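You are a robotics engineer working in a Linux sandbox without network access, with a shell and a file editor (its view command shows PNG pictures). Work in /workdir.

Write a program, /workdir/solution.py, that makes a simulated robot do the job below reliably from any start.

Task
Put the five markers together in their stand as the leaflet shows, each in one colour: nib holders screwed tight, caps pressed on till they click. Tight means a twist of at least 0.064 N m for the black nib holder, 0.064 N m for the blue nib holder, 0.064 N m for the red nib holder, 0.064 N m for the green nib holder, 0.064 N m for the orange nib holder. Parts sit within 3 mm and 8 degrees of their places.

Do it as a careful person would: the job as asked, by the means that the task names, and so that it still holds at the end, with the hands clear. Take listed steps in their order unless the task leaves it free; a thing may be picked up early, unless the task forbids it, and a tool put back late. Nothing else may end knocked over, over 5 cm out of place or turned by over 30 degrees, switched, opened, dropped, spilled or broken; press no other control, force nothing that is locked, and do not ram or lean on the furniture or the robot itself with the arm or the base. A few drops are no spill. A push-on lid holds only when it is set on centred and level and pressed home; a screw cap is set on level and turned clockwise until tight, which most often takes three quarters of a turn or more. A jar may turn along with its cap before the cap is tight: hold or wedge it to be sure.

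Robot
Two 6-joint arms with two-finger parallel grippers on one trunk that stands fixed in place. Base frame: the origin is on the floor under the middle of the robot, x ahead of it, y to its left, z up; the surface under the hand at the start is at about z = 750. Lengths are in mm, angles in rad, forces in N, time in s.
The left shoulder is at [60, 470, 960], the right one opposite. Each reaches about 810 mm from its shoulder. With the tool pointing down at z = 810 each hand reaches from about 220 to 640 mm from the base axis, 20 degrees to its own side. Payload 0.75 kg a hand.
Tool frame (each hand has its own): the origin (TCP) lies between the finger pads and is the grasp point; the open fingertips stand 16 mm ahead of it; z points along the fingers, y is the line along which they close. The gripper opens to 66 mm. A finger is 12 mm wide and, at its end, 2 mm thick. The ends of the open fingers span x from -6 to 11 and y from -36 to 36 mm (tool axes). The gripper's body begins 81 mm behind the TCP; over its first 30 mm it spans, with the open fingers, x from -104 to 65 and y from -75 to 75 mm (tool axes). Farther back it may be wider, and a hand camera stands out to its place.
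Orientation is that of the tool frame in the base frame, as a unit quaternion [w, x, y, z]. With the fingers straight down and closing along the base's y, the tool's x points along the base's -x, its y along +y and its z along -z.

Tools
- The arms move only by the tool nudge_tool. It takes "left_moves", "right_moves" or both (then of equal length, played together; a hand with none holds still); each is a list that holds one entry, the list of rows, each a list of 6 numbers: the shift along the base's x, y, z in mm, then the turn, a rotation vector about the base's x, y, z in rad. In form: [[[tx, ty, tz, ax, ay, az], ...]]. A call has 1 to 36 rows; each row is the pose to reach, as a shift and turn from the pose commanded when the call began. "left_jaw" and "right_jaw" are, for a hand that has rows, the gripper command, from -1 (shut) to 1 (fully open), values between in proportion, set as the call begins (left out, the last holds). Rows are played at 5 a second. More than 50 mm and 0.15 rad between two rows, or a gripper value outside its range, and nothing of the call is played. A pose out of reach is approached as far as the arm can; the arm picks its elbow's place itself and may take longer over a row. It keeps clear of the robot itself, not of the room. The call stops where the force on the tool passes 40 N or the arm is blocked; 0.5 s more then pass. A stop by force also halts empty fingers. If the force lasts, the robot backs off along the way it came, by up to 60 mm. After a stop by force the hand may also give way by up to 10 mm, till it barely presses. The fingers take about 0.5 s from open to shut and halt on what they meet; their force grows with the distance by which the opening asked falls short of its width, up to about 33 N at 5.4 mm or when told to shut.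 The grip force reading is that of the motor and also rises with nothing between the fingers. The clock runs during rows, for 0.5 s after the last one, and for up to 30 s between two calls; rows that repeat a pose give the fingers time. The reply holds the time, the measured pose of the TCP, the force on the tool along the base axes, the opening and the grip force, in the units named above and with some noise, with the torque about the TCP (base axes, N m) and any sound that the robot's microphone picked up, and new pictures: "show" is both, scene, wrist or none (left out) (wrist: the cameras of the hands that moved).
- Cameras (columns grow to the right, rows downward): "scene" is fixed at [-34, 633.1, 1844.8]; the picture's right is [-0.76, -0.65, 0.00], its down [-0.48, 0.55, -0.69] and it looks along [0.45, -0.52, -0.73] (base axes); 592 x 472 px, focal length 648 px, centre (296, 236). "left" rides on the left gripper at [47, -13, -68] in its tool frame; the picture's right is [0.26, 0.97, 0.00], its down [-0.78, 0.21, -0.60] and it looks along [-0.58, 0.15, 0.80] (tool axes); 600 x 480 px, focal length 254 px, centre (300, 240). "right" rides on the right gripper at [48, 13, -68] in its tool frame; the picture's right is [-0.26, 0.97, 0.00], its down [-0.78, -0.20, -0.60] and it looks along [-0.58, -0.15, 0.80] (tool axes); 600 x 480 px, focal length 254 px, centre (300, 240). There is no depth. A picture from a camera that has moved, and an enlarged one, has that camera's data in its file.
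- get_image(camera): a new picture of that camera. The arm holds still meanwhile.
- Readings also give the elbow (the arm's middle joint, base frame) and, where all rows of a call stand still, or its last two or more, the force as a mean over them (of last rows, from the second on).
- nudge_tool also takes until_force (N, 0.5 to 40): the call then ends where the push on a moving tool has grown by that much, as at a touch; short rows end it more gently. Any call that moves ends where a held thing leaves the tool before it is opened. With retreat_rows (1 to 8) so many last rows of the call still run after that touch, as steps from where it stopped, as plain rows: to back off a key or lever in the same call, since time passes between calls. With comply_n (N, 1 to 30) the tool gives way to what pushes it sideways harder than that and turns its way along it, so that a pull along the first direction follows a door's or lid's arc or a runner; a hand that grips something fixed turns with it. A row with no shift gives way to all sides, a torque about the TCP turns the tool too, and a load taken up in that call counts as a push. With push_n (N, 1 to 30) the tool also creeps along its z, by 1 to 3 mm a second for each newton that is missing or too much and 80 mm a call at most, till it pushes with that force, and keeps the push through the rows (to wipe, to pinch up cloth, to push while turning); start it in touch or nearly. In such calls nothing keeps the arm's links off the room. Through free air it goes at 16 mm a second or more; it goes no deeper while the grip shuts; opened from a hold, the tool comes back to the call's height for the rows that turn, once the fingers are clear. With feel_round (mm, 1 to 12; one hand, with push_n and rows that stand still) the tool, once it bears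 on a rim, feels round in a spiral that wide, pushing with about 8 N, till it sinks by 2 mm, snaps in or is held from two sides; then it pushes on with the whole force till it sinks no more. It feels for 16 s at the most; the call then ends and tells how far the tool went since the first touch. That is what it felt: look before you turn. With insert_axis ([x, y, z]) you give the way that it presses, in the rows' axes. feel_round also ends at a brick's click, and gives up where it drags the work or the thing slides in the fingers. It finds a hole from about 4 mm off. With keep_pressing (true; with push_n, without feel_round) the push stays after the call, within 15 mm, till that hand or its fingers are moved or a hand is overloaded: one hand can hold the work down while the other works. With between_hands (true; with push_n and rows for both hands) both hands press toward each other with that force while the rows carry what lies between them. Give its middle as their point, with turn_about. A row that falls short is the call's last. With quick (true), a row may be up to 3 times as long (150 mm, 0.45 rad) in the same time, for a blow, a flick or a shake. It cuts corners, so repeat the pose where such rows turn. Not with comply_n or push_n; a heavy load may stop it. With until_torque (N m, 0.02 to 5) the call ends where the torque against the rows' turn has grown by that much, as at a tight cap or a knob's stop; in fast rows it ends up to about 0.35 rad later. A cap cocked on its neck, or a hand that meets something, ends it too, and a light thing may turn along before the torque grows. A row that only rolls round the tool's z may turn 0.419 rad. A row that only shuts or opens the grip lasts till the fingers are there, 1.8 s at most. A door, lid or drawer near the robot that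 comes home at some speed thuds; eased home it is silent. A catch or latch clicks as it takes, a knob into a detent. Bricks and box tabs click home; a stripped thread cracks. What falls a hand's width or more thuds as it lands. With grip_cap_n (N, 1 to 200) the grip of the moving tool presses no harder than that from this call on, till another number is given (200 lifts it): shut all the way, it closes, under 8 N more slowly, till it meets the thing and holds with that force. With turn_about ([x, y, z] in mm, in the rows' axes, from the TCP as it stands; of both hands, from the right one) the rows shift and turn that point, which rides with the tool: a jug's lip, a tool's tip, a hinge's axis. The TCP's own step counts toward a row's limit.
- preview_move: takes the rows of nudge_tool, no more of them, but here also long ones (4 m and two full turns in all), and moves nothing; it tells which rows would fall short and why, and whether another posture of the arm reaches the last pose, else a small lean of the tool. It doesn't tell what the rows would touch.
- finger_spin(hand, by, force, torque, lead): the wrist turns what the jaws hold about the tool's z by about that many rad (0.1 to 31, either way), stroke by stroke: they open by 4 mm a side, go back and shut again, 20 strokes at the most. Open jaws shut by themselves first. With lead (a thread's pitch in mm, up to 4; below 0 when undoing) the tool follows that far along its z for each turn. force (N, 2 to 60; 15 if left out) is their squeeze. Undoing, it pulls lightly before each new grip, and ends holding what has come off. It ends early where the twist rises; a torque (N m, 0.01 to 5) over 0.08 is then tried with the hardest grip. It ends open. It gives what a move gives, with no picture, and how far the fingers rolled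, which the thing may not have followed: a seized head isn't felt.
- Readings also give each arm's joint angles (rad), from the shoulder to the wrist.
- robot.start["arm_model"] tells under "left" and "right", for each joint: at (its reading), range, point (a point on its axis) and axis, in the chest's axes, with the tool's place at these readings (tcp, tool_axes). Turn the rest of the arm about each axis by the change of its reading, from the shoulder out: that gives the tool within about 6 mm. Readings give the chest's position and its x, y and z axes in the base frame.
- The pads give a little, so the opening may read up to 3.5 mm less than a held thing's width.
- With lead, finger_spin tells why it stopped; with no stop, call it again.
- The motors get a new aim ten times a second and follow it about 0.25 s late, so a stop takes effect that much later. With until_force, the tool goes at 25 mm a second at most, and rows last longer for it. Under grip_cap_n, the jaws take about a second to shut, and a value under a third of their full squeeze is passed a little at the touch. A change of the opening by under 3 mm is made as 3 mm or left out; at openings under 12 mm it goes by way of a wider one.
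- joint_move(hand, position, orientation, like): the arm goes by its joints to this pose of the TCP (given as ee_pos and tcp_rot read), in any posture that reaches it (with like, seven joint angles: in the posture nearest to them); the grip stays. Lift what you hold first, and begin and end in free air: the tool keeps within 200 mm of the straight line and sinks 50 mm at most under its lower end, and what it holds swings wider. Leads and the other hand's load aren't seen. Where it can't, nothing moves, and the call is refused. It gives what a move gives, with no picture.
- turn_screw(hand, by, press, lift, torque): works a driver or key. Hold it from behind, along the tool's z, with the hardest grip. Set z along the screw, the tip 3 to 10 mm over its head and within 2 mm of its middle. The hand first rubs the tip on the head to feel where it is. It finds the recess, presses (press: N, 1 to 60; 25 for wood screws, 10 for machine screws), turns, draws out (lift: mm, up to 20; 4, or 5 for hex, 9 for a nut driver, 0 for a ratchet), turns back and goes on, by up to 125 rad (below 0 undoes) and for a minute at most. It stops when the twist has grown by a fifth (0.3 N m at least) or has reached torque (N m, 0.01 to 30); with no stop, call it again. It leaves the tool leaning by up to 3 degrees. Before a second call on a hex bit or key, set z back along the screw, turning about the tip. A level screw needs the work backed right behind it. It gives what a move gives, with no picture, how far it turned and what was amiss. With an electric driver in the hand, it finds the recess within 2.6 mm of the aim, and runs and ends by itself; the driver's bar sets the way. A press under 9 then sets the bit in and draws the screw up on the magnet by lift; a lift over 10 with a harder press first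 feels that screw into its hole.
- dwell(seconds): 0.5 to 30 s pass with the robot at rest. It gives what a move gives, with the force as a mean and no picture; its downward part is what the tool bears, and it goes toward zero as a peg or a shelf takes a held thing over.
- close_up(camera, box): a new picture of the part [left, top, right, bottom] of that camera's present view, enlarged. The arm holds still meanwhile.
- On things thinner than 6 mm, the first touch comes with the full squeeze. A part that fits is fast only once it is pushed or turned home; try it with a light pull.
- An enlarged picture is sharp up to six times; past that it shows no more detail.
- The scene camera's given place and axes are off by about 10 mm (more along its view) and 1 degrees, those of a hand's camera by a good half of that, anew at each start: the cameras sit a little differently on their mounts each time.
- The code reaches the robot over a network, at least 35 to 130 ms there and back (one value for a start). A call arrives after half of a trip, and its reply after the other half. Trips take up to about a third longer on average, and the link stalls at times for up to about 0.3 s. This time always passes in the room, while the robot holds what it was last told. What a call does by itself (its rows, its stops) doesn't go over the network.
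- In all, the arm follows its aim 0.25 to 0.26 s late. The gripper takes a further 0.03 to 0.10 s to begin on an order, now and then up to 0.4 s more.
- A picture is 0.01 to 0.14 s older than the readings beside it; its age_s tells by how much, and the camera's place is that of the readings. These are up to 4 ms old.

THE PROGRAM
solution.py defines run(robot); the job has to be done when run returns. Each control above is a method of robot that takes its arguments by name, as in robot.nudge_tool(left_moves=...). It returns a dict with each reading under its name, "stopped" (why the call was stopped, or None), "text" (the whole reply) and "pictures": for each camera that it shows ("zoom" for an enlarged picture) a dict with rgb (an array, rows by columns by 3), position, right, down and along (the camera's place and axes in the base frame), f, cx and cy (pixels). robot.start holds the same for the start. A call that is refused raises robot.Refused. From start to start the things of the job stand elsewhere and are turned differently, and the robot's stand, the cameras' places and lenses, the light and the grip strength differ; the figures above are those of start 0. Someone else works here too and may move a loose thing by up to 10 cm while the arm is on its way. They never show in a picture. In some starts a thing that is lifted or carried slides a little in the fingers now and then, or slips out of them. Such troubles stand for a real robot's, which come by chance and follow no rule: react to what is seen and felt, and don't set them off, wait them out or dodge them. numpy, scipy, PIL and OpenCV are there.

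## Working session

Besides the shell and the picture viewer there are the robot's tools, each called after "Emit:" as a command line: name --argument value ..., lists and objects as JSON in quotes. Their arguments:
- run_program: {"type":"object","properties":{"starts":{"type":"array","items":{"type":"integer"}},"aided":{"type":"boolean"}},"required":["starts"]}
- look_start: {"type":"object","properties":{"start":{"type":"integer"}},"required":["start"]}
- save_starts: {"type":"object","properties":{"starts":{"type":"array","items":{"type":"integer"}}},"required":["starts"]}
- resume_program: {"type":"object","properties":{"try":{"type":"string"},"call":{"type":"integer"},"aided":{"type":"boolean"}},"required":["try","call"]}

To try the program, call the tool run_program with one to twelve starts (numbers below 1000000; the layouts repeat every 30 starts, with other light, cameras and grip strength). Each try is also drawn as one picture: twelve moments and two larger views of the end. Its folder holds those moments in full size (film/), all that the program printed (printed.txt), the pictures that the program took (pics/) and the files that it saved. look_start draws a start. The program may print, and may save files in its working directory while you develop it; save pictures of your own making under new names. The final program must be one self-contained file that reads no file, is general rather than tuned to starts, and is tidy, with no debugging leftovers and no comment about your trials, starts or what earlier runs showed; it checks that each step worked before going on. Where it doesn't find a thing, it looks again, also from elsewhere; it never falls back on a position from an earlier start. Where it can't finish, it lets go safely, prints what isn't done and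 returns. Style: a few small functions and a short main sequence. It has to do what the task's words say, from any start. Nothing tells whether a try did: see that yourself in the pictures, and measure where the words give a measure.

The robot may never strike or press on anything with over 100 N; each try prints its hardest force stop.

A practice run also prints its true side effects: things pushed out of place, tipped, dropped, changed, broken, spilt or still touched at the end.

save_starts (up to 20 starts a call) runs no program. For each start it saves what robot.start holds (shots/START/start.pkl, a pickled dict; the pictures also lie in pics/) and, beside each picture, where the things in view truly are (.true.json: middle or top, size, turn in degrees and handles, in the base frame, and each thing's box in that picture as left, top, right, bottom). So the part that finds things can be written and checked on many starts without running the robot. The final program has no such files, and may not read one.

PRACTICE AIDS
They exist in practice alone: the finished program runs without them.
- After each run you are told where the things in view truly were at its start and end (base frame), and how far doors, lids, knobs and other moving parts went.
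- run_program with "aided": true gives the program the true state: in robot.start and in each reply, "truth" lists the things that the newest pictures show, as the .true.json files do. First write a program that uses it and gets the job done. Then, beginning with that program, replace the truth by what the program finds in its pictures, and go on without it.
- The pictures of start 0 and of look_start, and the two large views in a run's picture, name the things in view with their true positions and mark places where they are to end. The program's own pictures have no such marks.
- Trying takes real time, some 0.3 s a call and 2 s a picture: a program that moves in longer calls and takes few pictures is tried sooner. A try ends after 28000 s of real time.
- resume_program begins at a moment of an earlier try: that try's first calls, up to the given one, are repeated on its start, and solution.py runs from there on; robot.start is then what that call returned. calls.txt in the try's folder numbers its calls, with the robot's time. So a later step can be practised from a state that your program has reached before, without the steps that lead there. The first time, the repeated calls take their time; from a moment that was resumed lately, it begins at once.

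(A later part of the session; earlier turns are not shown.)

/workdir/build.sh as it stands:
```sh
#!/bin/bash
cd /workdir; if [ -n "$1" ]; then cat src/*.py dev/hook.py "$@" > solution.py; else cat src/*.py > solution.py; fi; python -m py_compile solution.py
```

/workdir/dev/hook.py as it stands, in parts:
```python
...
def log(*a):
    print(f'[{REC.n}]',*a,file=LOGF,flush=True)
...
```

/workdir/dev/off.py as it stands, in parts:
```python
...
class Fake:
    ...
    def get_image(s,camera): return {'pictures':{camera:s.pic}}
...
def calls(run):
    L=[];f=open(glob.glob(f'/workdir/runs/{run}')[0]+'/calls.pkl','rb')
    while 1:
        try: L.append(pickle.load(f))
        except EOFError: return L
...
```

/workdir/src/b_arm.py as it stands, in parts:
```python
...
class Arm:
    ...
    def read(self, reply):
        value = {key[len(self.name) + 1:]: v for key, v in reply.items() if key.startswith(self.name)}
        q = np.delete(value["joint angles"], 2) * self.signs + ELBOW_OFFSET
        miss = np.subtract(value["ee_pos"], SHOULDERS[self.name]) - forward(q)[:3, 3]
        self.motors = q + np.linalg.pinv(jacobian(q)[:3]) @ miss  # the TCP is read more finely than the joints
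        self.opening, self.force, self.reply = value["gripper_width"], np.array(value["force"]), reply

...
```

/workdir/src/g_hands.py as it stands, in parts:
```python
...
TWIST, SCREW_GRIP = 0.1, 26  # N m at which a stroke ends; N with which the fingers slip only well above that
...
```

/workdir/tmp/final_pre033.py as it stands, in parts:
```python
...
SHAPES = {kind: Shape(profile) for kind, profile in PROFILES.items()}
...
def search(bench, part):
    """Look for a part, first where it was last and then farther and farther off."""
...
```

```bash
cd /workdir && ./lg 033_start56 | sed -n '/== red barrel/,/== blue barrel/p' | cut -c1-220 | head -80; cat sv; cat dev/hook.py | head -120
```

```text
[139] == red barrel t 334 wall 417 cpu 45
[139] grasp left tilt 60 at 63.0 q [0.1 0.8 1.7 -1.2 1.2 2.5] cost [1.6] [-110.4 340.7 4.5]
[143] #5 sighting 0.79 like 0.70 [1.4 -0.7 0.3 0.4 -0.3 -0. ]
[143] #6 sighting 0.75 like 0.70 [0.4 1.2 0.2 0.4 -0.3 -0.3]
[143] #7 sighting 0.81 like 0.70 [0.1 -0. -0.1 0.2 -0. -0.2]
[146] #8 sighting 0.79 like 0.72 [-0. 0.3 0. 0.3 0. 0.5]
[146] #9 sighting 0.79 like 0.71 [-0.1 1.4 0. 0.3 0.1 0.4]
[146] #10 sighting 0.74 like 0.76 [0.3 -0.2 0.2 0.3 -0.1 2.4]
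[153] lower 6 [-0.2 0.6 -0. ] [0. 0.5 0.1] 
[155] stop final [0. 0. 10.] q [-1. 1.3 0.6 1.2 0.9 -1.6] cost [2.4] open 21.1
[162] #11 fit_mouth 0.83 [-0. 0.1 0. 0.1 0. -0.1] [-0.4 0.2 -0.7] [0.4 0. -0.5]
[162] #12 fitted 0.66 like 0.74 [-0.7 0.5 -0.3 0.4 -0.3 -0.6]
[167] lower 4 [-0.2 0.7 0.9] [0.5 0.4 0.2] 
[173] lower 6 [3.3 -2. 2.3] [0.5 -0.6 0. ] ! BLOCKED [-1.1 -1.6 8. ]
[173] ! TROUBLE it did not go in
[183] ! stand [0.1 0.3 0. 0. 0. -0.1]
[183] stop final [0.1 0.3 10. ] q [-0.5 1.4 0.5 -1.1 0.9 1.6] cost [3.] open 21.1
[189] #13 fit_mouth 0.88 [0. -0. -0. -0. -0. 0.2] [-0.6 0.5 -0.9] [0.3 0.1 -0. ]
[189] #14 fitted 0.66 like 0.60 [-0.3 2.1 -0.2 1.5 -0.4 -0.6]
[195] lower 5 [0. 0.5 0.6] [-0. -0. 0.2] 
[201] lower 6 [1.6 -2.3 2.4] [-1.2 0.1 0.8] ! BLOCKED [-4. 4.2 10.2]
[201] ! TROUBLE it did not go in
[210] ! stand [0.2 0.3 0. 0. 0. -0. ]
[210] stop final [0.2 0.3 10. ] q [-1. 1.3 0.6 1.2 0.9 -1.7] cost [3.3] open 21.1
[217] #15 fit_mouth 0.90 [-0. 0. 0. 0.1 0. -0.1] [-0. 0.4 -0.7] [0.2 0.3 -0.3]
[217] #16 fitted 0.69 like 0.77 [0.3 0.7 1. -0.2 0.2 1. ]
[226] lower 8 [1.4 -0.9 -0.5] [-0.3 -0.3 0.3] 
[231] lower 5 [2.9 -1.9 2.6] [0.5 -1.5 -0.3] ! BLOCKED [-2.5 2.4 10.2]
[231] ! TROUBLE it did not go in
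[241] ! stand [0.2 -0.3 0. 0. 0. -0. ]
[241] stop final [0.2 -0.3 10. ] q [-1. 1.3 0.6 1.2 0.9 -1.7] cost [4.2] open 21.1
[248] #17 fit_mouth 0.89 [-0. 0. -0. 0.1 0. -0.1] [-0.4 -0.1 -0.7] [-0. 0.3 -0.4]
[248] #18 fitted 0.73 like 0.71 [-0.8 -0.4 -0.2 -0. 0.5 -1.4]
[256] lower 7 [0.3 0.2 -3. ] [-0.2 0.4 0.4] 
[256] lower 0 [0.3 0.2 1. ] [-0.2 0.4 0.4] 
[260] lower 4 [0.2 -0.1 0.8] [-0.3 0.1 0.3] 
[271] #19 height_over_place 0.88 [0. -0. 0. -0. -0. -0.1] [0.8 0.8 0.2] [0.2 -1.4 -0.5]
[271] #20 height_over_place 0.62 like 0.82 [-0.1 -0.3 -0.8 -0.2 0.2 -0.5]
[271] #21 height_over_place 0.37 like 0.30 [-0. -0.1 -0.1 -0. 0.1 -0.5]
[271] #22 height_over_place 0.33 like 0.22 [-0. -0.2 -0.3 -0.2 0.1 -0.5]
[271] gap red barrel -0.77
[271] == blue barrel t 581 wall 690 cpu 55
#!/usr/bin/env python
exec(open('/workdir/dev/off.py').read())
d=sorted(glob.glob(f'/workdir/runs/{sys.argv[1]}*'))[-1];n=int(sys.argv[2]);w=int(sys.argv[3]);N=[]
for a in sys.argv[4:]: N+=range(int(a.split('-')[0]),int(a.split('-')[-1])+1)
ims=[]
for f in sorted(glob.glob(d+'/views/*.pkl')):
    if N and int(f[-8:-4]) not in N: continue
    v=loadview(f);im=cv2.resize((255*(v.picture['rgb']/255)**.8).astype('uint8'),(w,w*4//5),interpolation=cv2.INTER_AREA);cv2.putText(im,f"{v.n} {v.arm[0]} f{v.picture['f']:.0f} {v.rgb.shape[1]}",(2,12),0,.4,(255,255,0));ims.append(im)
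sheet(ims,'/workdir/tmp/m.png',n)
# ---- dev only
import pickle,time,os,json,traceback,sys
np.set_printoptions(suppress=True,linewidth=200,precision=1)
LOGF=open('log.txt','w');QUIET=[0];ALL=[]
def log(*a):
    print(f'[{REC.n}]',*a,file=LOGF,flush=True)
class Rec:
    def __init__(s,robot,n):
        s.r=robot;s.start=robot.start;s.Refused=robot.Refused;s.n=n;s.f=open('calls.pkl','wb');s.t0=time.time();s.t=0;s.rec('start',{},robot.start)
    def rec(s,name,kw,r):
        d={k:v for k,v in r.items() if k!='pictures'};d['call']=(name,kw);d['wall']=time.time()-s.t0;d['n']=s.n
        pickle.dump(d,s.f);s.f.flush();s.last=r;s.t=r.get('time',s.t)
        if name!='start' and r.get('stopped') and 'torque' not in r['stopped']: log('! STOPPED',r['stopped'])
        if 'out of reach' in r['text']: log('! REACH',r['text'].split('can: ')[1].split(chr(10))[0])
        if name!='start' and r.get('heard'): log('heard',r['heard'])
    def __getattr__(s,name):
        def call(**kw):
            r=getattr(s.r,name)(**kw);s.n+=1;s.rec(name,kw,r)
            if s.t>LIMIT[1]: raise Enough
            return r
        return call
def hook(robot,n=0):
    global REC
    REC=Rec(robot,n);os.makedirs('views',exist_ok=True);os.makedirs('states',exist_ok=True);os.makedirs('fits',exist_ok=True);return REC
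def wrap(name,owner=None):
    def deco(f):
        g=getattr(owner,name) if owner else globals()[name]
        h=lambda *a,**k:f(g,*a,**k)
        setattr(owner,name,h) if owner else globals().__setitem__(name,h)
    return deco
def P6(T): return np.r_[T[:3,3],Rotation.from_matrix(T[:3,:3]).as_rotvec()/DEG]
def PZ(T): return f'{T[:3,3]}'+('' if T[2,2]>.99 else f' axis{T[:3,2]}')
def D6(a,b): return step_between(a,b)/np.repeat([1,DEG],3)
@wrap('look',Arm)
def _(g,self,*a,**k):
    v=g(self,*a,**k);v.n=REC.n
    pic=dict(v.picture);pic['rgb']=cv2.imencode('.jpg',np.ascontiguousarray(pic['rgb']),[1,97,7,0x111111])[1]
    pickle.dump(dict(picture=pic,camera=v.camera,motors=v.motors,free=np.packbits(v.free>0),tool=self.tool,opening=self.opening,arm=self.name,grey=self.grey),open(f'views/{REC.n:04d}.pkl','wb'));return v
@wrap('candidates')
def _(g,b,views,kind,colour):
    QUIET[0]+=1;t=time.process_time();r=g(b,views,kind,colour);QUIET[0]-=1
    log('cand',colour,kind,f'{time.process_time()-t:.0f}s',*[f'{s:.2f} {PZ(p.pose)}' for s,p in r[:1]]);return r
NF=[0]
@wrap('fit_part')
def _(g,views,part,*a,**k):
    p0=part.pose;C=[v.camera for v in views];r=g(views,part,*a,**k)
    if not QUIET[0]:
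        NF[0]+=1;who=sys._getframe(2).f_code.co_name
        pickle.dump(dict(n=[v.n for v in views],before=C,after=[v.camera for v in views],free=[cv2.imencode('.png',v.free)[1] for v in views],kind=getattr(part,'kind',None),colour=getattr(part,'colour',None),p0=p0,p1=part.pose,a=a,k={'align':k.get('align')},r=r,who=who),open(f'fits/{NF[0]:04d}.pkl','wb'))
        like=f' like {likeness(views,part)[0]:.2f}' if isinstance(part,Part) else ''
        log(f'  #{NF[0]}',who,f'{r:.2f}'+like,D6(p0,part.pose),*([(v.camera-c)[:3,3] for v,c in zip(views,C)] if k.get('align') else []))
    return r
@wrap('choose_grasp')
def _(g,b,p):
    a,h=g(b,p);T=p.pose@h;log(' grasp',a.name,'tilt',round(np.arccos(-h[2,2])/DEG*-np.sign(h[2,0])),'at',apply(h,PINCH)[0,2].round(),'q',a.joints_for(T),'cost',awkwardness(DUP(b),a,p,p.pose,T[None]),PZ(p.pose));return a,h
def DUP(b):
    import copy;c=copy.copy(b);c.random=np.random.default_rng(1);return c
@wrap('choose_stop')
def _(g,b,a):
    P,f=g(b,a);T=P@inv(a.grip);log(' stop','final' if f else 'RELAY',PZ(P),'q',a.joints_for(T),'cost',awkwardness(DUP(b),a,a.load,P,T[None]),'open',a.opening);return P,f
@wrap('choose_stroke')
def _(g,b,p):
    a,h=g(b,p);log(' stroke',a.name,'tilt',round(np.arccos(-h[0,2,2])/DEG),'deg',7.5*(len(h)-1),'cost',awkwardness(DUP(b),a,p,p.pose,p.pose@h).max().round(1));return a,h
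@wrap('lower',Arm)
def _(g,a,tool,pt,*k):
    n=REC.n;r=g(a,tool,pt,*k);log('  lower',REC.n-n,(apply(a.tool,pt)-apply(tool,pt))[0],D6(tool,a.tool)[3:],'' if r else f'! BLOCKED {a.force}');return r
@wrap('travel',Arm)
def _(g,a,path,**k):
    t=a.tool;o=a.opening;g(a,path,**k)
    if 'until_torque' in k: log('   turn',apply(t,PINCH)[0]-apply(a.tool_at(path[0]),PINCH)[0],apply(a.tool,PINCH)[0]-apply(a.tool_at(path[0]),PINCH)[0],round(D6(t,a.tool)[5]),o,a.opening,f"TWIST {a.tool[:3,2]@a.reply[a.name+'_moment']:.2f}" if a.twisted else '')
@wrap('height_over_place')
def _(g,*a):
    r=g(*a);log('  gap',a[1],r);return r
@wrap('find_stand')
def _(g,b):
    g(b);log('! stand',P6(b.stand))
@wrap('spot_stand')
def _(g,*a):
    r=g(*a)
    if r[0]<.75: log('  spot',r[0])
    return r
@wrap('press')
def _(g,a,p):
    t=a.tool;n=REC.n;g(a,p);log('  press',REC.n-n,D6(t,a.tool),a.force,p.fast)
class Enough(BaseException): pass
NT=[0];LIMIT=[9,3600]
@wrap('recover')
def _(g,b):
    log('! TROUBLE',sys.exc_info()[1]);g(b);save(b);NT[0]+=1
    if NT[0]>=LIMIT[0]: raise Enough
@wrap('search')
def _(g,b,p):
    log('! search',p);g(b,p);log('! found',PZ(p.pose))
@wrap('work_on')
def _(g,b,p,aside=False):
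    save(b);log('==',p,'t',round(REC.t),'wall',round(time.time()-REC.t0),'cpu',round(time.process_time()));g(b,p,aside)
    if aside: log('! aside',p.aside,PZ(p.pose))
    elif not p.done: log('! FAILED',p)
@wrap('fit_load')
def _(g,a,*k):
    p=a.load.pose;r=g(a,*k)
    if not r or norm(D6(p,a.load.pose)[:3])>6: log('! slid',r,D6(p,a.load.pose))
    return r
@wrap('survey')
def _(g,b,r):
    ALL[:]=r;g(b,r);log('sockets',[int(y) for y in b.sockets.values()],'tray',[(x[0][:2,3],np.array(x[1:])) for x in b.boxes[1:]])
    if len(b.parts)<20: log('! missing',[p for p in r if p not in b.parts])
    return r
def save(bench):
    d=dict(parts=[dict({k:v for k,v in p.__dict__.items() if k!='shape'},known=p in bench.parts) for p in ALL],
      arms=[dict({k:v for k,v in a.__dict__.items() if k not in('robot','reply')},load=ALL.index(a.load) if a.load else None) for a in bench.arms],
      pics={c:dict(p,rgb=np.zeros(p['rgb'].shape[:2]+(0,))) for c,p in REC.start['pictures'].items()},
      extra={k:v for k,v in bench.__dict__.items() if k not in('arms','parts')})
    pickle.dump(d,open(f'states/{REC.n}.pkl','wb'))
def restore(robot,run,n):
    robot=hook(robot,n);d=pickle.load(open(f'/workdir/runs/{run}/states/{n}.pkl','rb'));robot.start=dict(robot.dwell(seconds=.5),pictures=d['pics']);b=Bench(robot);b.__dict__.update(d['extra'])
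    for p in d['parts']:
        q=Part(p['kind'],p['colour'],p['pose']);q.__dict__.update(p);ALL.append(q)
        if p['known']: b.parts.append(q)
    for a,s in zip(b.arms,d['arms']):
```

```bash
cd /workdir && cat src/e_parts.py
```

```text
# ---------------------------------------------------------------- the parts' shapes

WHITE, HOLLOW, OWN, FACE = 1, 2, 3, 4  # the last two have the part's own colour
# Rings from the foot up: height, half length of the flats, radius, and what the surface above looks like.
PROFILES = {
    "barrel": ((0, 0, 0, OWN), (0, 8, 0.8, OWN), (0.9, 8, 2.2, OWN), (2.6, 8, 3, OWN), (34.6, 8, 3, WHITE),
               (45.3, 8, 3, OWN), (77.6, 8, 3, OWN), (79.3, 8, 2.2, OWN), (80.1, 8, 0.8, OWN), (80.1, 0, 8.2, WHITE),
               (88, 0, 8.2, WHITE), (88, 0, 7.15, HOLLOW), (88, 0, 0, 0)),
    "cartridge": ((0, 0, 0, OWN), (0, 0, 4.8, OWN), (2, 0, 5.8, OWN), (78, 0, 5.8, WHITE), (88, 0, 5.8, WHITE),
                  (90, 0, 4.6, WHITE), (90, 0, 0, 0)),
    "nib holder": ((0, 0, 0, OWN), (0, 0, 8.8, FACE), (0, 0, 11.6, OWN), (20.3, 0, 11.6, OWN), (23.8, 0, 10.75, OWN),
                   (23.8, 0, 7.1, WHITE), (35, 0, 7.1, WHITE), (44.8, 0, 4.2, WHITE), (44.8, 0, 2.8, OWN),
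                   (50.7, 0, 2.8, OWN), (54.8, 0, 1, OWN), (54.8, 0, 0, 0)),
    "cap": ((0, 0, 0, OWN), (0, 0, 8.6, FACE), (0, 0, 10.45, OWN), (35.7, 0, 10.45, OWN), (39, 0, 9.5, FACE),
            (39, 0, 0, 0)),
}
COLOURED_LENGTH = {"barrel": 80, "cartridge": 78, "nib holder": 24, "cap": 39}
GRIP_HEIGHT = {"barrel": 59, "cartridge": 73, "nib holder": 15, "cap": 21}
TOP_HEIGHT = {"barrel": 79, "cartridge": 87, "nib holder": 38, "cap": 37}  # where fingertips can just take it
# Heights of a part's foot over the table: where it meets what takes it, where it is let go, and where it ends.
MOUTH = {"barrel": 35, "cartridge": 98, "nib holder": 110, "cap": 145}
SEAT = {"barrel": 10, "cartridge": 38, "nib holder": 96, "cap": 118}
HOME = {"barrel": 10, "cartridge": 20, "nib holder": 90.4, "cap": 114.3}
LEEWAY = {"barrel": 2.5, "cartridge": 2.5, "nib holder": 1.2, "cap": 1.5}  # how far above that it may be seen


class Shape:
    """A part as a mesh of rings."""

    def __init__(self, profile):
        self.profile = profile = np.array(profile, float)
        rings = [np.r_[a[:3] + (b - a)[:3] * t, a[3]] for a, b in zip(profile, profile[1:])
                 for t in np.linspace(0, 1, int((b[0] - a[0]) / 3.3) + 1, endpoint=False)]
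        height, flat, radius, looks = np.array(rings + [profile[-1]]).T[..., None, None]
        around = turn(Z, np.arange(97) * np.pi / 48)[:, :2, 0]
        rim = (flat + radius + 1e-3) * around / abs(around).max(1, keepdims=True)
        core = np.clip(rim, -flat, flat)
        self.mesh = mesh = np.dstack([core + radius * unit(rim - core), height + 0 * rim[..., :1]])
        self.normals = np.cross(mesh[1:, 1:] - mesh[:-1, :-1], mesh[1:, :-1] - mesh[:-1, 1:])
        self.levels = (self.normals * mesh[:-1, :-1]).sum(2)
        self.looks = looks[:-1, 0]
        self.length, self.radius = profile[-1, 0], (profile[:, 1] + profile[:, 2]).max()
        self.hull = mesh[np.isin(height.ravel(), profile[:, 0]), :96:12].reshape(-1, 3)

    def distance(self, points):
        """Roughly how far points in the part's frame are from it (below zero inside)."""
        flat, radius = (np.interp(points[..., 2:], self.profile[:, 0], self.profile[:, k]) for k in (1, 2))
        sideways = norm(np.maximum(abs(points[..., :2]) - flat, 0), axis=-1) - radius[..., 0]
        return np.maximum(sideways, abs(points[..., 2] - self.length / 2) - self.length / 2)

    def outline(self, eye, covered):
        """Edges seen from the eye above a height: point, direction, 0, and the side that has the colour."""
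        mesh, looks = self.mesh, self.looks * (self.normals @ eye > self.levels)
        edges = []
        for start, end, inner, outer in ((mesh[:-1, 1:], mesh[1:, 1:], looks, np.roll(looks, -1, 1)),
                                         (mesh[1:-1, 1::4], mesh[1:-1, 2::4], looks[1:, 1::4], looks[:-1, 1::4])):
            on = inner != outer
            side = (inner[on] >= OWN) * 1.0 - (outer[on] >= OWN)
            edges.append(np.c_[(start[on] + end[on]) / 2, unit(end[on] - start[on]), 0 * side, side])
        edges = np.vstack(edges)
        passed = edges[:, :3] + unit(eye - edges[:, :3]) * np.array([2, 4, 7, 11, 16, 23, 32, 45])[:, None, None]
        return edges[(self.distance(passed) > -0.4).all(0) & (edges[:, 2] > covered)]


SHAPES = {kind: Shape(profile) for kind, profile in PROFILES.items()}


class Part:
    def __init__(self, kind, colour, pose):
        self.kind, self.colour, self.shape, self.pose = kind, colour, SHAPES[kind], pose
        self.opening = 2 * self.shape.radius + 14  # of fingers that pass it
        self.fast = kind in ("barrel", "cartridge")  # needs no screwing or pressing (any more)
        self.done = False  # fast, and seen in its place
        self.aside = False  # to be set aside until its turn comes
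        self.mishaps = []  # tool poses in which a step with it failed

    def __repr__(self):
        return f"{self.colour} {self.kind}"

    @property
    def upright(self):
        return self.pose[2, 2] > 0.9

    @property
    def raised(self):
        """Whether it stands in a tray, in a socket or on a board rather than on the table."""
        return self.upright and 2.5 < self.pose[2, 3] < 15

    @property
    def middle(self):
        return self.pose[:3, 3] + self.pose[:3, 2] * self.shape.length / 2

    @property
    def surround(self):
        return apply(self.pose, self.shape.hull + 8 * unit(self.shape.hull - self.shape.length / 2 * Z))

    def play(self, slide, lean):
        """How far it may have shifted, and turned about its own axes; only a barrel shows a turn about its length."""
        return *np.broadcast_to(slide, 3), lean, lean, 0.1 if self.kind == "barrel" else 1e-4

    def distance(self, points):
        return self.shape.distance(apply(inv(self.pose), points))

    def outline(self, eye):
        """Its edges, less those that a tray or a socket may hide."""
        return self.shape.outline(eye, BLOCK[2] + 2 - self.pose[2, 3] if self.raised and self.shape.length > 60 else -1)

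    def at(self, pose):
        return Part(self.kind, self.colour, pose)


# ---------------------------------------------------------------- finding the parts

SURE = 0.52  # score from which a part counts as seen


def likeness(views, part, offsets=np.zeros((1, 3))):
    """How well (up to 1) the part's colour ends at its outline in the views, for each shift of it."""
    total, weight = np.zeros(len(offsets)), 0.3
    for view in views:
        pose = inv(view.camera) @ part.pose
        edges = part.outline(inv(pose)[:3, 3])
        scale = view.scale(part.middle)
        inward = view.trace(edges, pose)[1] * edges[:, 7:] * -(1 + scale)
        pixels = view.pixels(apply(part.pose, edges[:, :3]) + offsets[:, None])
        shares = sample(view.free, pixels) * min(scale, 1.5) * abs(edges[:, 7]) / (abs(edges[:, 7]).sum() + 1)
        tint = view.tints[part.colour]
        total += (shares * (sample(tint, pixels + inward) - sample(tint, pixels - inward))).sum(1) / 255
        weight += shares.sum(1)
    return total / weight


@functools.lru_cache(5)
def coloured_spots(views, colour):
    """Points over the table that have a colour in most views, the plainest first."""
    spots = []
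    for height in (6, 16, 30, 44, 62):
        grid = plan_grid(340, 560, 4, height)
        total, weight = 0, 1.5
        for view in views:
            pixels = view.pixels(grid)
            free = sample(view.free, pixels)
            total, weight = total + free * sample(view.tints[colour], pixels) / 255, weight + free
        plan = cv2.GaussianBlur(total / weight, (0, 0), 1.2)
        plan -= cv2.morphologyEx(plan, cv2.MORPH_OPEN, np.ones((15, 15)))
        peaks = (plan == cv2.dilate(plan, np.ones((7, 7)), borderValue=1)) & (plan > 0.15)
        spots += zip(plan[peaks], grid[peaks])
    return [spot for _, spot in sorted(spots, key=lambda entry: -entry[0])[:150]]


def resting_poses(kind, lying):
    """Ways for a part to rest with the middle of its coloured length over the origin."""
    shape = SHAPES[kind]
    if not lying:
        return turn(Z, np.arange(0, 90, 15 if kind == "barrel" else 90) * DEG)
    return (shift(shape.radius * Z) @ turn(Z, np.arange(0, 360, 15) * DEG) @ turn(Y, np.pi / 2)
            @ shift(-COLOURED_LENGTH[kind] / 2 * Z))


def best_views(views, colour, spot):
    def worth(view):
        pixel = view.pixels(spot[None])
        return sample(view.free, pixel)[0] * (100 + sample(view.tints[colour], pixel)[0]) * min(view.scale(spot), 2)

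    return sorted(filter(worth, views), key=worth)[-6:]


def fit_part(views, part, spread, reach, slack=0.01, align=False, among=()):
    """Move a part, by about `spread` at most, onto its edges in the views; returns the share of them that it meets.

    Each view may be off by `slack` mm; with `align` it is then put right by what was found.
    """
    start = shift(part.middle - part.pose[:3, 3]) @ part.pose
    to_foot, cameras = inv(start) @ part.pose, np.array([view.camera for view in views])

    def posed(numbers):
        return shift(numbers[..., :3]) @ start @ turn(numbers[..., 3:6]) @ to_foot

    def shifted_cameras(numbers):
        return shift(numbers[..., 6:].reshape(-1, len(views), 3)) @ cameras

    def place(numbers):
        return inv(shifted_cameras(numbers)) @ posed(numbers)

    def outline(eye):
        edges = part.outline(eye)
        for other in (other for other in among if str(other) != str(part)):
            passed = apply(part.pose, np.linspace(edges[:, :3], eye, 80))
            edges = edges[(other.distance(passed[1:]) > -0.4).all(0)]
        return edges

    scale = np.mean([view.scale(part.middle) for view in views])
    reaches = np.int32(2 + scale * reach * np.array([1, 0.8, 0.6, 0.4, 0.2, 0.1]))
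    spread = np.r_[spread, np.repeat(np.broadcast_to(slack, len(views)), 3)]
    numbers, miss, expected = fit(views, outline, place, 0 * spread, spread, reaches)
    part.pose = posed(numbers)
    for view, camera in zip(views if align else (), shifted_cameras(numbers)[0]):
        view.camera = camera
    return (abs(miss) < 0.5 + 0.3 * scale).sum() / max(expected, 30)


def sureness(views, part, share):
    """How surely (up to 1) the views show a fitted part. Edges that fit well make up for a faint colour."""
    colour = max(likeness(views, part)[0], 0)
    return np.sqrt(share * np.clip(0.7 * share, colour, 2 * colour))


def sighting(views, part, reach=2, slack=0.5):
    """Fit a resting part to the views; returns how surely they show it there."""
    lean = 0.1 if not part.upright else 0.03 if part.kind == "cartridge" else 0.01  # a cartridge is loose in its hole
    return sureness(views, part, fit_part(views, part, part.play((3, 3, 2), lean), reach, slack))


def best_sighting(views, part, poses, slack=0.5):
    """The same, begun from each of some poses."""
    trials = [part.at(pose) for pose in poses]
    scores = [sighting(views, trial, 3, slack) for trial in trials]
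    part.pose = trials[np.argmax(scores)].pose
    return max(scores)


def rocked(part):
    """Its pose and, for a lying nib holder, the other one that it can rock to: level, or with its tip down."""
    if part.upright or part.kind != "nib holder":
        return [part.pose]
    pivot = apply(part.pose, COLOURED_LENGTH[part.kind] * Z)[0] - part.shape.radius * Z
    rock = turn(np.cross(Z, part.pose[:3, 2]), 0.33 if part.pose[2, 2] > -0.16 else -0.33)
    return [part.pose, shift(pivot) @ rock @ shift(-pivot) @ part.pose]


def flipped(part):
    return part.pose @ shift(COLOURED_LENGTH[part.kind] * Z) @ turn(X, np.pi)


def and_nearby(views, part, poses, reach):
    """The poses, and each of them shifted over the table to where the part's colour fits best."""
    offsets = plan_grid(reach, reach, 1, 0).reshape(-1, 3)
    return poses + [shift(offsets[np.argmax(likeness(views, part.at(pose), offsets))]) @ pose for pose in poses]


def follow(views, part):
    """Fit a part that may have shifted or rocked a little; says whether the latest view shows it."""
    return (best_sighting(views, part, and_nearby(views, part, rocked(part), 8), 0.2) > 0.45
            and sighting(views[-1:], part.at(part.pose)) > 0.4)


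def part_at(views, kind, colour, spot, lying):
    """The likeliest pose of a part near a spot: (score, part)."""
    floors = (25, 35) if lying and spot[2] > 20 else (0, 7)
    offsets = np.array(list(itertools.product(range(-9, 10, 3), range(-9, 10, 3), floors)))
    views, poses = best_views(views, colour, spot), shift(spot * (1, 1, 0)) @ resting_poses(kind, lying)
    if lying and kind == "barrel":
        poses = np.vstack([poses @ shift(along * Z) for along in (-22, 22)])
    scores = np.array([likeness(views, Part(kind, colour, pose), offsets) for pose in poses])
    pose, offset = np.unravel_index(scores.argmax(), scores.shape)
    part = Part(kind, colour, shift(offsets[offset]) @ poses[pose])
    return sighting(views, part) if scores.max() > 0.2 else 0, part


def candidates(bench, views, kind, colour):
    """Where the views may show a part, apart from the known ones: (score, part), the likeliest first."""
    def taken(point, gap):
        return any(part.distance(point[None]) < gap for part in bench.parts)

    spots, found = [spot for spot in coloured_spots(tuple(views), colour) if not taken(spot, 6)], []
    spots.sort(key=lambda spot: bench.gaps(spot[None], bench.parts)[0] < 18)  # shadows beside large things come last
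    for lying in (False, True):
        for spot in [spot for spot in spots if spot[2] < 50 or not lying][:25 if lying else 80]:
            score, part = part_at(views, kind, colour, spot, lying)
            if score > SURE + 0.08:
                return [(score, part)]
            if score > 0.3 and not taken(part.middle, 3):
                found.append((score, part))
    return sorted(found, key=lambda entry: -entry[0])
```

```bash
cd /workdir && sed -n 120,140p dev/hook.py; ls dev; sed -n 160,176p runs/033_start56/calls.txt | cut -c1-200; cat > solution.py <<'E'
import numpy as np
def run(robot):
    for cam in ('right','left'):
        r=robot.get_image(camera=cam)
        for t in r['truth']:
            if 'red barrel' in t['name'] or 'stand' in t['name']: print({k:v for k,v in t.items() if k in('name','centre','yaw','tilt','box','top','size')})
        for t in r['truth']:
            if 'red barrel' in t['name']:
                b=t['box'];b=b[cam] if isinstance(b,dict) else b
                print(b)
E
python - <<'E'
exec(open('/workdir/dev/off.py').read())
for c in calls('033_start56')[155:175]: print(c['n'],c['call'][0],c['call'][1].get('camera'),c['call'][1].get('box'),c.get('left_ee_pos'),c.get('left_force'))
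E
```

```text
    for a,s in zip(b.arms,d['arms']):
        a.__dict__.update(s);a.load=None if s['load'] is None else ALL[s['load']];a.read(robot.start)
    return b
@wrap('run')
def _(g,robot):
    try: g(hook(robot))
    except Enough: pass
    except Exception: log('! CRASH',traceback.format_exc()[-100:].replace(chr(10),' '));log(traceback.format_exc());print('dev: crashed, see log')
    log('== END t',round(REC.t),'wall',round(time.time()-REC.t0),'cpu',round(time.process_time()))
all30.py
base0.py
base1.py
e1.py
e10.py
e11.py
e12.py
e13.py
e14.py
e15.py
e2.py
e20.py
e3.py
e4.py
e5.py
e6.py
e7.py
e8.py
e9.py
full.py
hook.py
kin.py
off.py
plan.py
rand.py
sub.py
trouble.py
vis0.py
x.py
160 397.9 s close_up
161 399.0 s dwell
162 399.1 s close_up
163 400.7 s nudge_tool
164 401.5 s nudge_tool
165 402.3 s nudge_tool
166 403.1 s nudge_tool
167 403.9 s nudge_tool
168 404.7 s nudge_tool
169 405.5 s nudge_tool
170 406.3 s nudge_tool
171 407.1 s nudge_tool
172 407.9 s nudge_tool
173 408.7 s nudge_tool
174 409.8 s dwell
175 411.0 s nudge_tool
176 412.9 s nudge_tool
155 nudge_tool None None [432.6, 334.7, 849.6] [-3.5, -0.6, -2.0]
156 nudge_tool None None [469.3, 271.5, 923.6] [-9.3, 7.4, 0.5]
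157 nudge_tool None None [545.5, -31.5, 882.2] [5.9, -10.8, 0.0]
158 nudge_tool None None [545.9, -30.8, 881.4] [5.0, -7.2, -0.3]
159 dwell None None [545.9, -30.7, 881.2] [4.8, -6.2, -0.2]
160 close_up right [235.7210411674272, 57.78973472648775, 376.5803303779844, 170.4771660949335] None None
161 dwell None None [545.9, -30.6, 881.0] [3.8, -6.5, 0.0]
162 close_up left [104.0110077363511, 0.0, 589.284759301027, 388.2190012517407] None None
163 nudge_tool None None [541.9, -28.9, 880.7] [3.0, -5.4, -0.1]
164 nudge_tool None None [543.7, -29.4, 879.8] [-11.6, 18.5, 3.4]
165 nudge_tool None None [545.1, -30.7, 876.5] [-11.9, 19.3, 4.0]
166 nudge_tool None None [545.4, -30.7, 874.0] [-10.9, 16.9, 4.3]
167 nudge_tool None None [546.0, -31.7, 869.1] [-12.7, 18.8, 5.5]
168 nudge_tool None None [547.0, -33.1, 867.0] [-12.5, 20.5, 4.0]
169 nudge_tool None None [547.1, -33.1, 866.7] [-8.9, 12.8, 4.7]
170 nudge_tool None None [547.0, -33.4, 866.6] [-10.9, 15.4, 6.9]
171 nudge_tool None None [547.1, -33.9, 866.4] [-14.4, 20.6, 8.9]
172 nudge_tool None None [547.8, -34.5, 866.5] [-13.6, 19.7, 9.9]
173 nudge_tool None None [547.9, -34.7, 866.5] [-1.1, -1.6, 8.0]
174 dwell None None [547.9, -34.8, 866.6] [-4.2, 3.2, 9.2]
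```

```bash
cd /workdir && ./sv 033_start56 4 400 158-163 185-190 213-218 244-249
```

```text
(no output)
```

View /workdir/tmp/m.png

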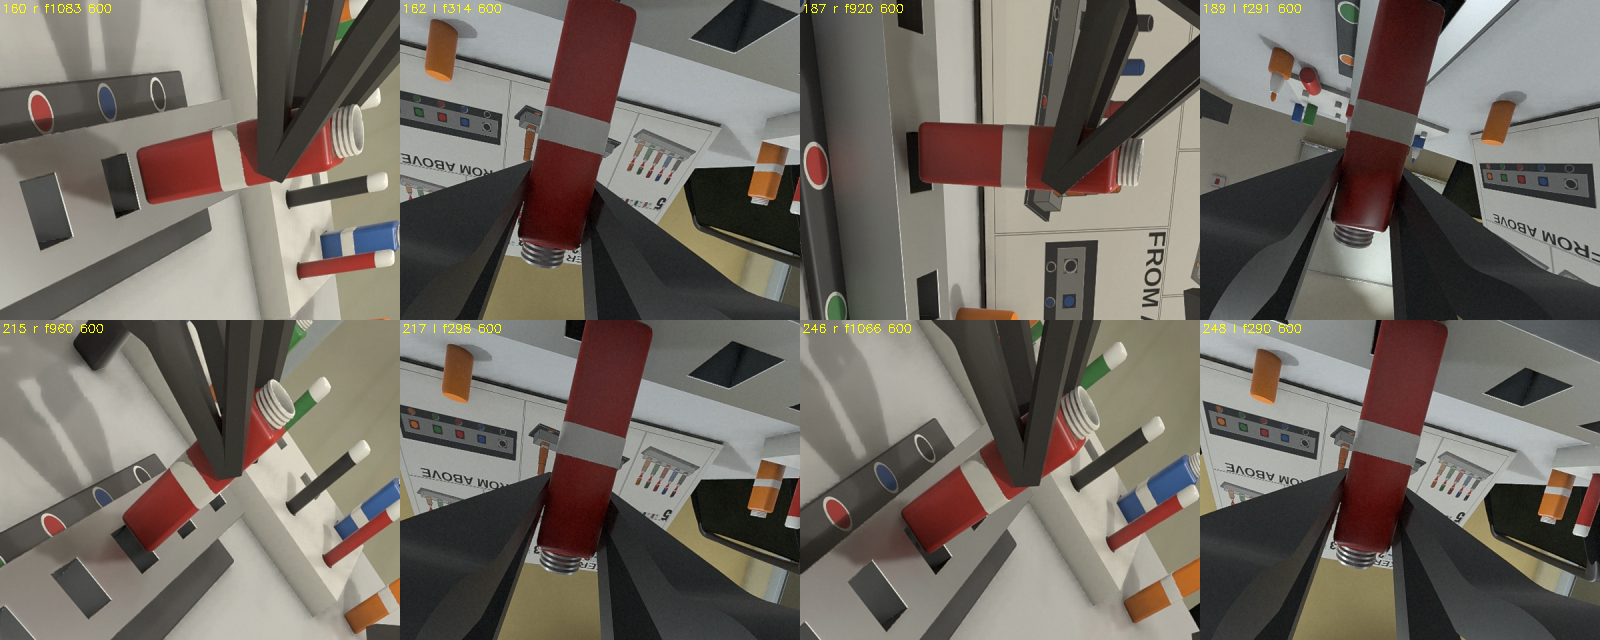

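```bash
cd /workdir && ./build.sh && python - <<'E'
import glob,re
for d in sorted(glob.glob('runs/033_start*')):
    out=[];cur=None
    for l in open(d+'/log.txt'):
        if ' stroke ' in l: cur=[];out.append(cur)
        m=re.search(r'turn \[.*\] \[.*\] (-?\d+) [\d.]+ [\d.]+ ?(TWIST (-?[\d.]+))?',l)
        if m: cur.append((-int(m[1]),m[3]))
    print(d[-2:],' | '.join(f"{sum(a for a,t in c[:-1])}+{c[-1][0]} ({','.join(t for a,t in c if t)})" for c in out))
E
grep -h "press\|heard" runs/033_start*/log.txt | cut -d' ' -f2- | sed 's/[-0-9.]\+/N/g; s/  */ /g; s/\[ /[/g; s/ \]/]/g' | sort | uniq -c
```

```text
30 1157+6 (-0.05,-0.03) | 1199+3 (-0.14,-0.11) | 1094+29 (-0.08,-0.08) | 1103+5 (-0.14,-0.04) | 1094+15 (-0.11,-0.01)
33 1101+16 (-0.02,-0.13) | 1163+18 (-0.09,-0.16) | 1100+25 (-0.00,0.07) | 1121+4 (-0.13,-0.11) | 1108+4 (-0.07,-0.08)
34 1073+3 (-0.12,-0.10) | 1107+35 (-0.09,-0.06) | 1084+21 (-0.06,-0.08) | 1088+5 (-0.13,-0.06) | 1086+3 (0.06,0.03)
41 1119+4 (0.01,-0.09) | 1081+29 (-0.04,-0.07) | 1096+16 (-0.05,-0.13) | 1096+3 (-0.13,-0.05) | 1090+14 (-0.07,-0.08)
42 1081+38 (-0.11,-0.09) | 1222+5 (-0.06,-0.10,-0.05) | 1096+5 (-0.13,-0.07) | 1090+18 (-0.07,-0.19) | 1197+5 (-0.14,-0.05,0.00)
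44 1070+3 (-0.11,-0.07) | 1085+17 (-0.06,-0.14) | 1174+7 (-0.05,-0.04) | 1104+19 (0.05,-0.14) | 1092+18 (-0.16,-0.10)
56 1095+7 (-0.06,-0.06) | 1083+16 (-0.04,-0.09) | 1107+23 (-0.02,-0.02) | 1078+16 (-0.01,-0.14) | 1118+5 (-0.00,-0.03)
59 1098+10 (-0.11,-0.08) | 1157+44 (-0.09,-0.08) | 1107+21 (-0.07,-0.05) | 1080+3 (-0.06,-0.07) | 1122+17 (0.04,-0.08)
67 1148+20 (-0.09,-0.09) | 1080+26 (-0.10,-0.09) | 1215+14 (-0.13,-0.11) | 1127+4 (-0.05,-0.08) | 1095+31 (-0.07,-0.08)
88 1191+4 (-0.06,-0.05,-0.07) | 1090+5 (-0.12,-0.08) | 1089+3 (-0.09,-0.05) | 1097+4 (-0.20,-0.14) | 1098+16 (0.02,-0.09)
      1  press N [N N N N N N] [N N N] False
     50  press N [N N N N N N] [N N N] True
     50 heard snap
```

```bash
cd /workdir && cat > tmp/ins.py <<'E'
exec(open('/workdir/dev/off.py').read())
import re
num=lambda s:np.array([float(x) for x in re.findall(r'-?\d+\.?\d*',s)])
rows=[]
for d in sorted(glob.glob('runs/03[13]_start*')+glob.glob('runs/028_start*')):
    L=open(d+'/log.txt').read().split('\n');part=None
    for i,l in enumerate(L):
        if ' == ' in l: part=l.split('== ')[1].split(' t ')[0]
        if 'stop final' in l:
            q=num(l.split(' q ')[1].split(']')[0]);lo=[]
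            for m in L[i+1:i+60]:
                if 'stop ' in m or '==' in m or 'stroke' in m or 'grasp' in m: break
                if ' lower ' in m: lo.append(m)
            if lo: rows.append((d[5:],part,q,lo,any('BLOCK' in m for m in lo)))
for k in SHAPES:
    R=[r for r in rows if r[1].endswith(k)];print(k,len(R),sum(r[4] for r in R))
R=[r for r in rows if r[1].endswith('barrel')]
for lo,hi in ((0,.65),(.65,.85),(.85,1.05),(1.05,1.25),(1.25,3)):
    S=[r for r in R if lo<=r[2][2]<hi];print(lo,hi,len(S),sum(r[4] for r in S))
for r in rows:
    if r[4]: print(r[0],r[1],r[2],' '.join(' '.join(m.split()) for m in r[3]).replace('lower','').replace('! BLOCKED',''))
E
python tmp/ins.py
```

```text
barrel 159 11
cartridge 150 0
nib holder 151 2
cap 150 1
0 0.65 12 3
0.65 0.85 67 6
0.85 1.05 52 2
1.05 1.25 23 0
1.25 3 5 0
028_start45 blue nib holder [ 0.8  1.1  0.8  0.2  0.5 -0.2] [967]  4 [ 0.5 -0.6 -0.1] [-0.3 0.2 -0.2] [968]  1 [ 0.3 -0.1 0.1] [-0.4 0.2 -0.2] [971]  3 [2.8 1.7 9.4] [ 0.4 -1.8 0.6]  [ 9.8 11.4 10. ]
028_start62 orange cap [ 0.5  0.9  1.   0.5  1.1 -1.3] [1521]  5 [-0.4 0.3 -0.6] [-0.3 0.3 -0.3] [1522]  1 [0.1 0.6 0. ] [-0.3 0.3 -0.1] [1526]  4 [ 2.1 3.8 13.4] [ 1.3 -0.4 -0.5]  [ 7.3 4.3 16.4]
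028_start95 blue barrel [-0.6  1.1  0.9 -0.5  1.   1.2] [199]  5 [0.1 0.5 0.4] [0.1 0.3 0.4] [205]  6 [ 1.4 -1.9 1.9] [-1.4 -0.2 1.2]  [ 9.2 -5.3 14.8]
031_start26 green barrel [ 0.8  1.1  0.8 -0.7  0.8  1.2] [329]  5 [-0.6 0. -2.2] [-0.3 0.5 0.6] [331]  2 [-0.2 0.2 -0.1] [-0.3 0.4 0.6] [335]  4 [ 5.2 1.6 13.1] [-0.2 -1.1 1.1]  [ 1.1 3.1 15. ]
031_start28 blue nib holder [ 0.8  1.1  0.8  0.2  0.5 -0.3] [846]  4 [-0.1 -0.6 -1.1] [-0.5 0.3 -0. ] [847]  1 [-0.1 -0.4 -0.3] [-0.5 0.3 -0. ] [851]  4 [3.6 3.2 7.8] [ 0.5 -1.7 0.5]  [ 7.6 9.2 11.5]
031_start52 black barrel [-0.9  1.2  0.7  0.6  1.  -1.2] [382]  4 [-0.4 -0.7 0.4] [ 0.6 0.4 -0.2] [387]  5 [ 2.2 -0.6 2. ] [ 0.4 -0.9 -0.8]  [ 6.3 -9.7 10.5]
031_start58 black barrel [-0.5  1.   1.  -0.6  1.   1.4] [316]  5 [ 1.3 -0. 0.8] [ 0.1 0.2 -0.2] [322]  6 [ 1.5 -2.3 2.1] [-1. -0.1 0.4]  [ 6.2 -1.7 17.1]
033_start33 blue barrel [-0.8  1.2  0.7  0.7  0.9 -1.2] [246]  4 [-0.1 0.5 0.4] [0.6 0.5 0.6] [253]  7 [ 1.6 -0.1 1.7] [ 0.9 -0.5 0.1]  [-1.9 1.4 12.7]
033_start34 blue barrel [-0.6  1.1  0.8 -0.9  0.9  1.4] [238]  3 [-0.2 1. 1. ] [0.5 0.6 0. ] [245]  7 [ 1.3 -2.8 1.7] [-0.9 0.7 0.9]  [ 5.6 -2. 11. ]
033_start44 orange barrel [-1.   1.2  0.7  1.   0.9 -1.5] [330]  4 [-0.2 0.8 -1. ] [0.3 0.7 0.4] [337]  7 [ 2.6 -1.2 1. ] [ 0.7 -0.8 -0.4]  [-0.5 -1.7 9.7]
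033_start44 orange barrel [-1.   1.2  0.7  1.   0.9 -1.5] [359]  3 [-1. 0.8 0.2] [0.6 0.6 0.1] [366]  7 [ 3. -1.7 1. ] [ 0.3 -1. -0.5]  [ 5.5 -12.2 9.9]
033_start56 red barrel [-1.   1.3  0.6  1.2  0.9 -1.6] [167]  4 [-0.2 0.7 0.9] [0.5 0.4 0.2] [173]  6 [ 3.3 -2. 2.3] [ 0.5 -0.6 0. ]  [-1.1 -1.6 8. ]
033_start56 red barrel [-0.5  1.4  0.5 -1.1  0.9  1.6] [195]  5 [0. 0.5 0.6] [-0. -0. 0.2] [201]  6 [ 1.6 -2.3 2.4] [-1.2 0.1 0.8]  [-4. 4.2 10.2]
033_start56 red barrel [-1.   1.3  0.6  1.2  0.9 -1.7] [226]  8 [ 1.4 -0.9 -0.5] [-0.3 -0.3 0.3] [231]  5 [ 2.9 -1.9 2.6] [ 0.5 -1.5 -0.3]  [-2.5 2.4 10.2]
```

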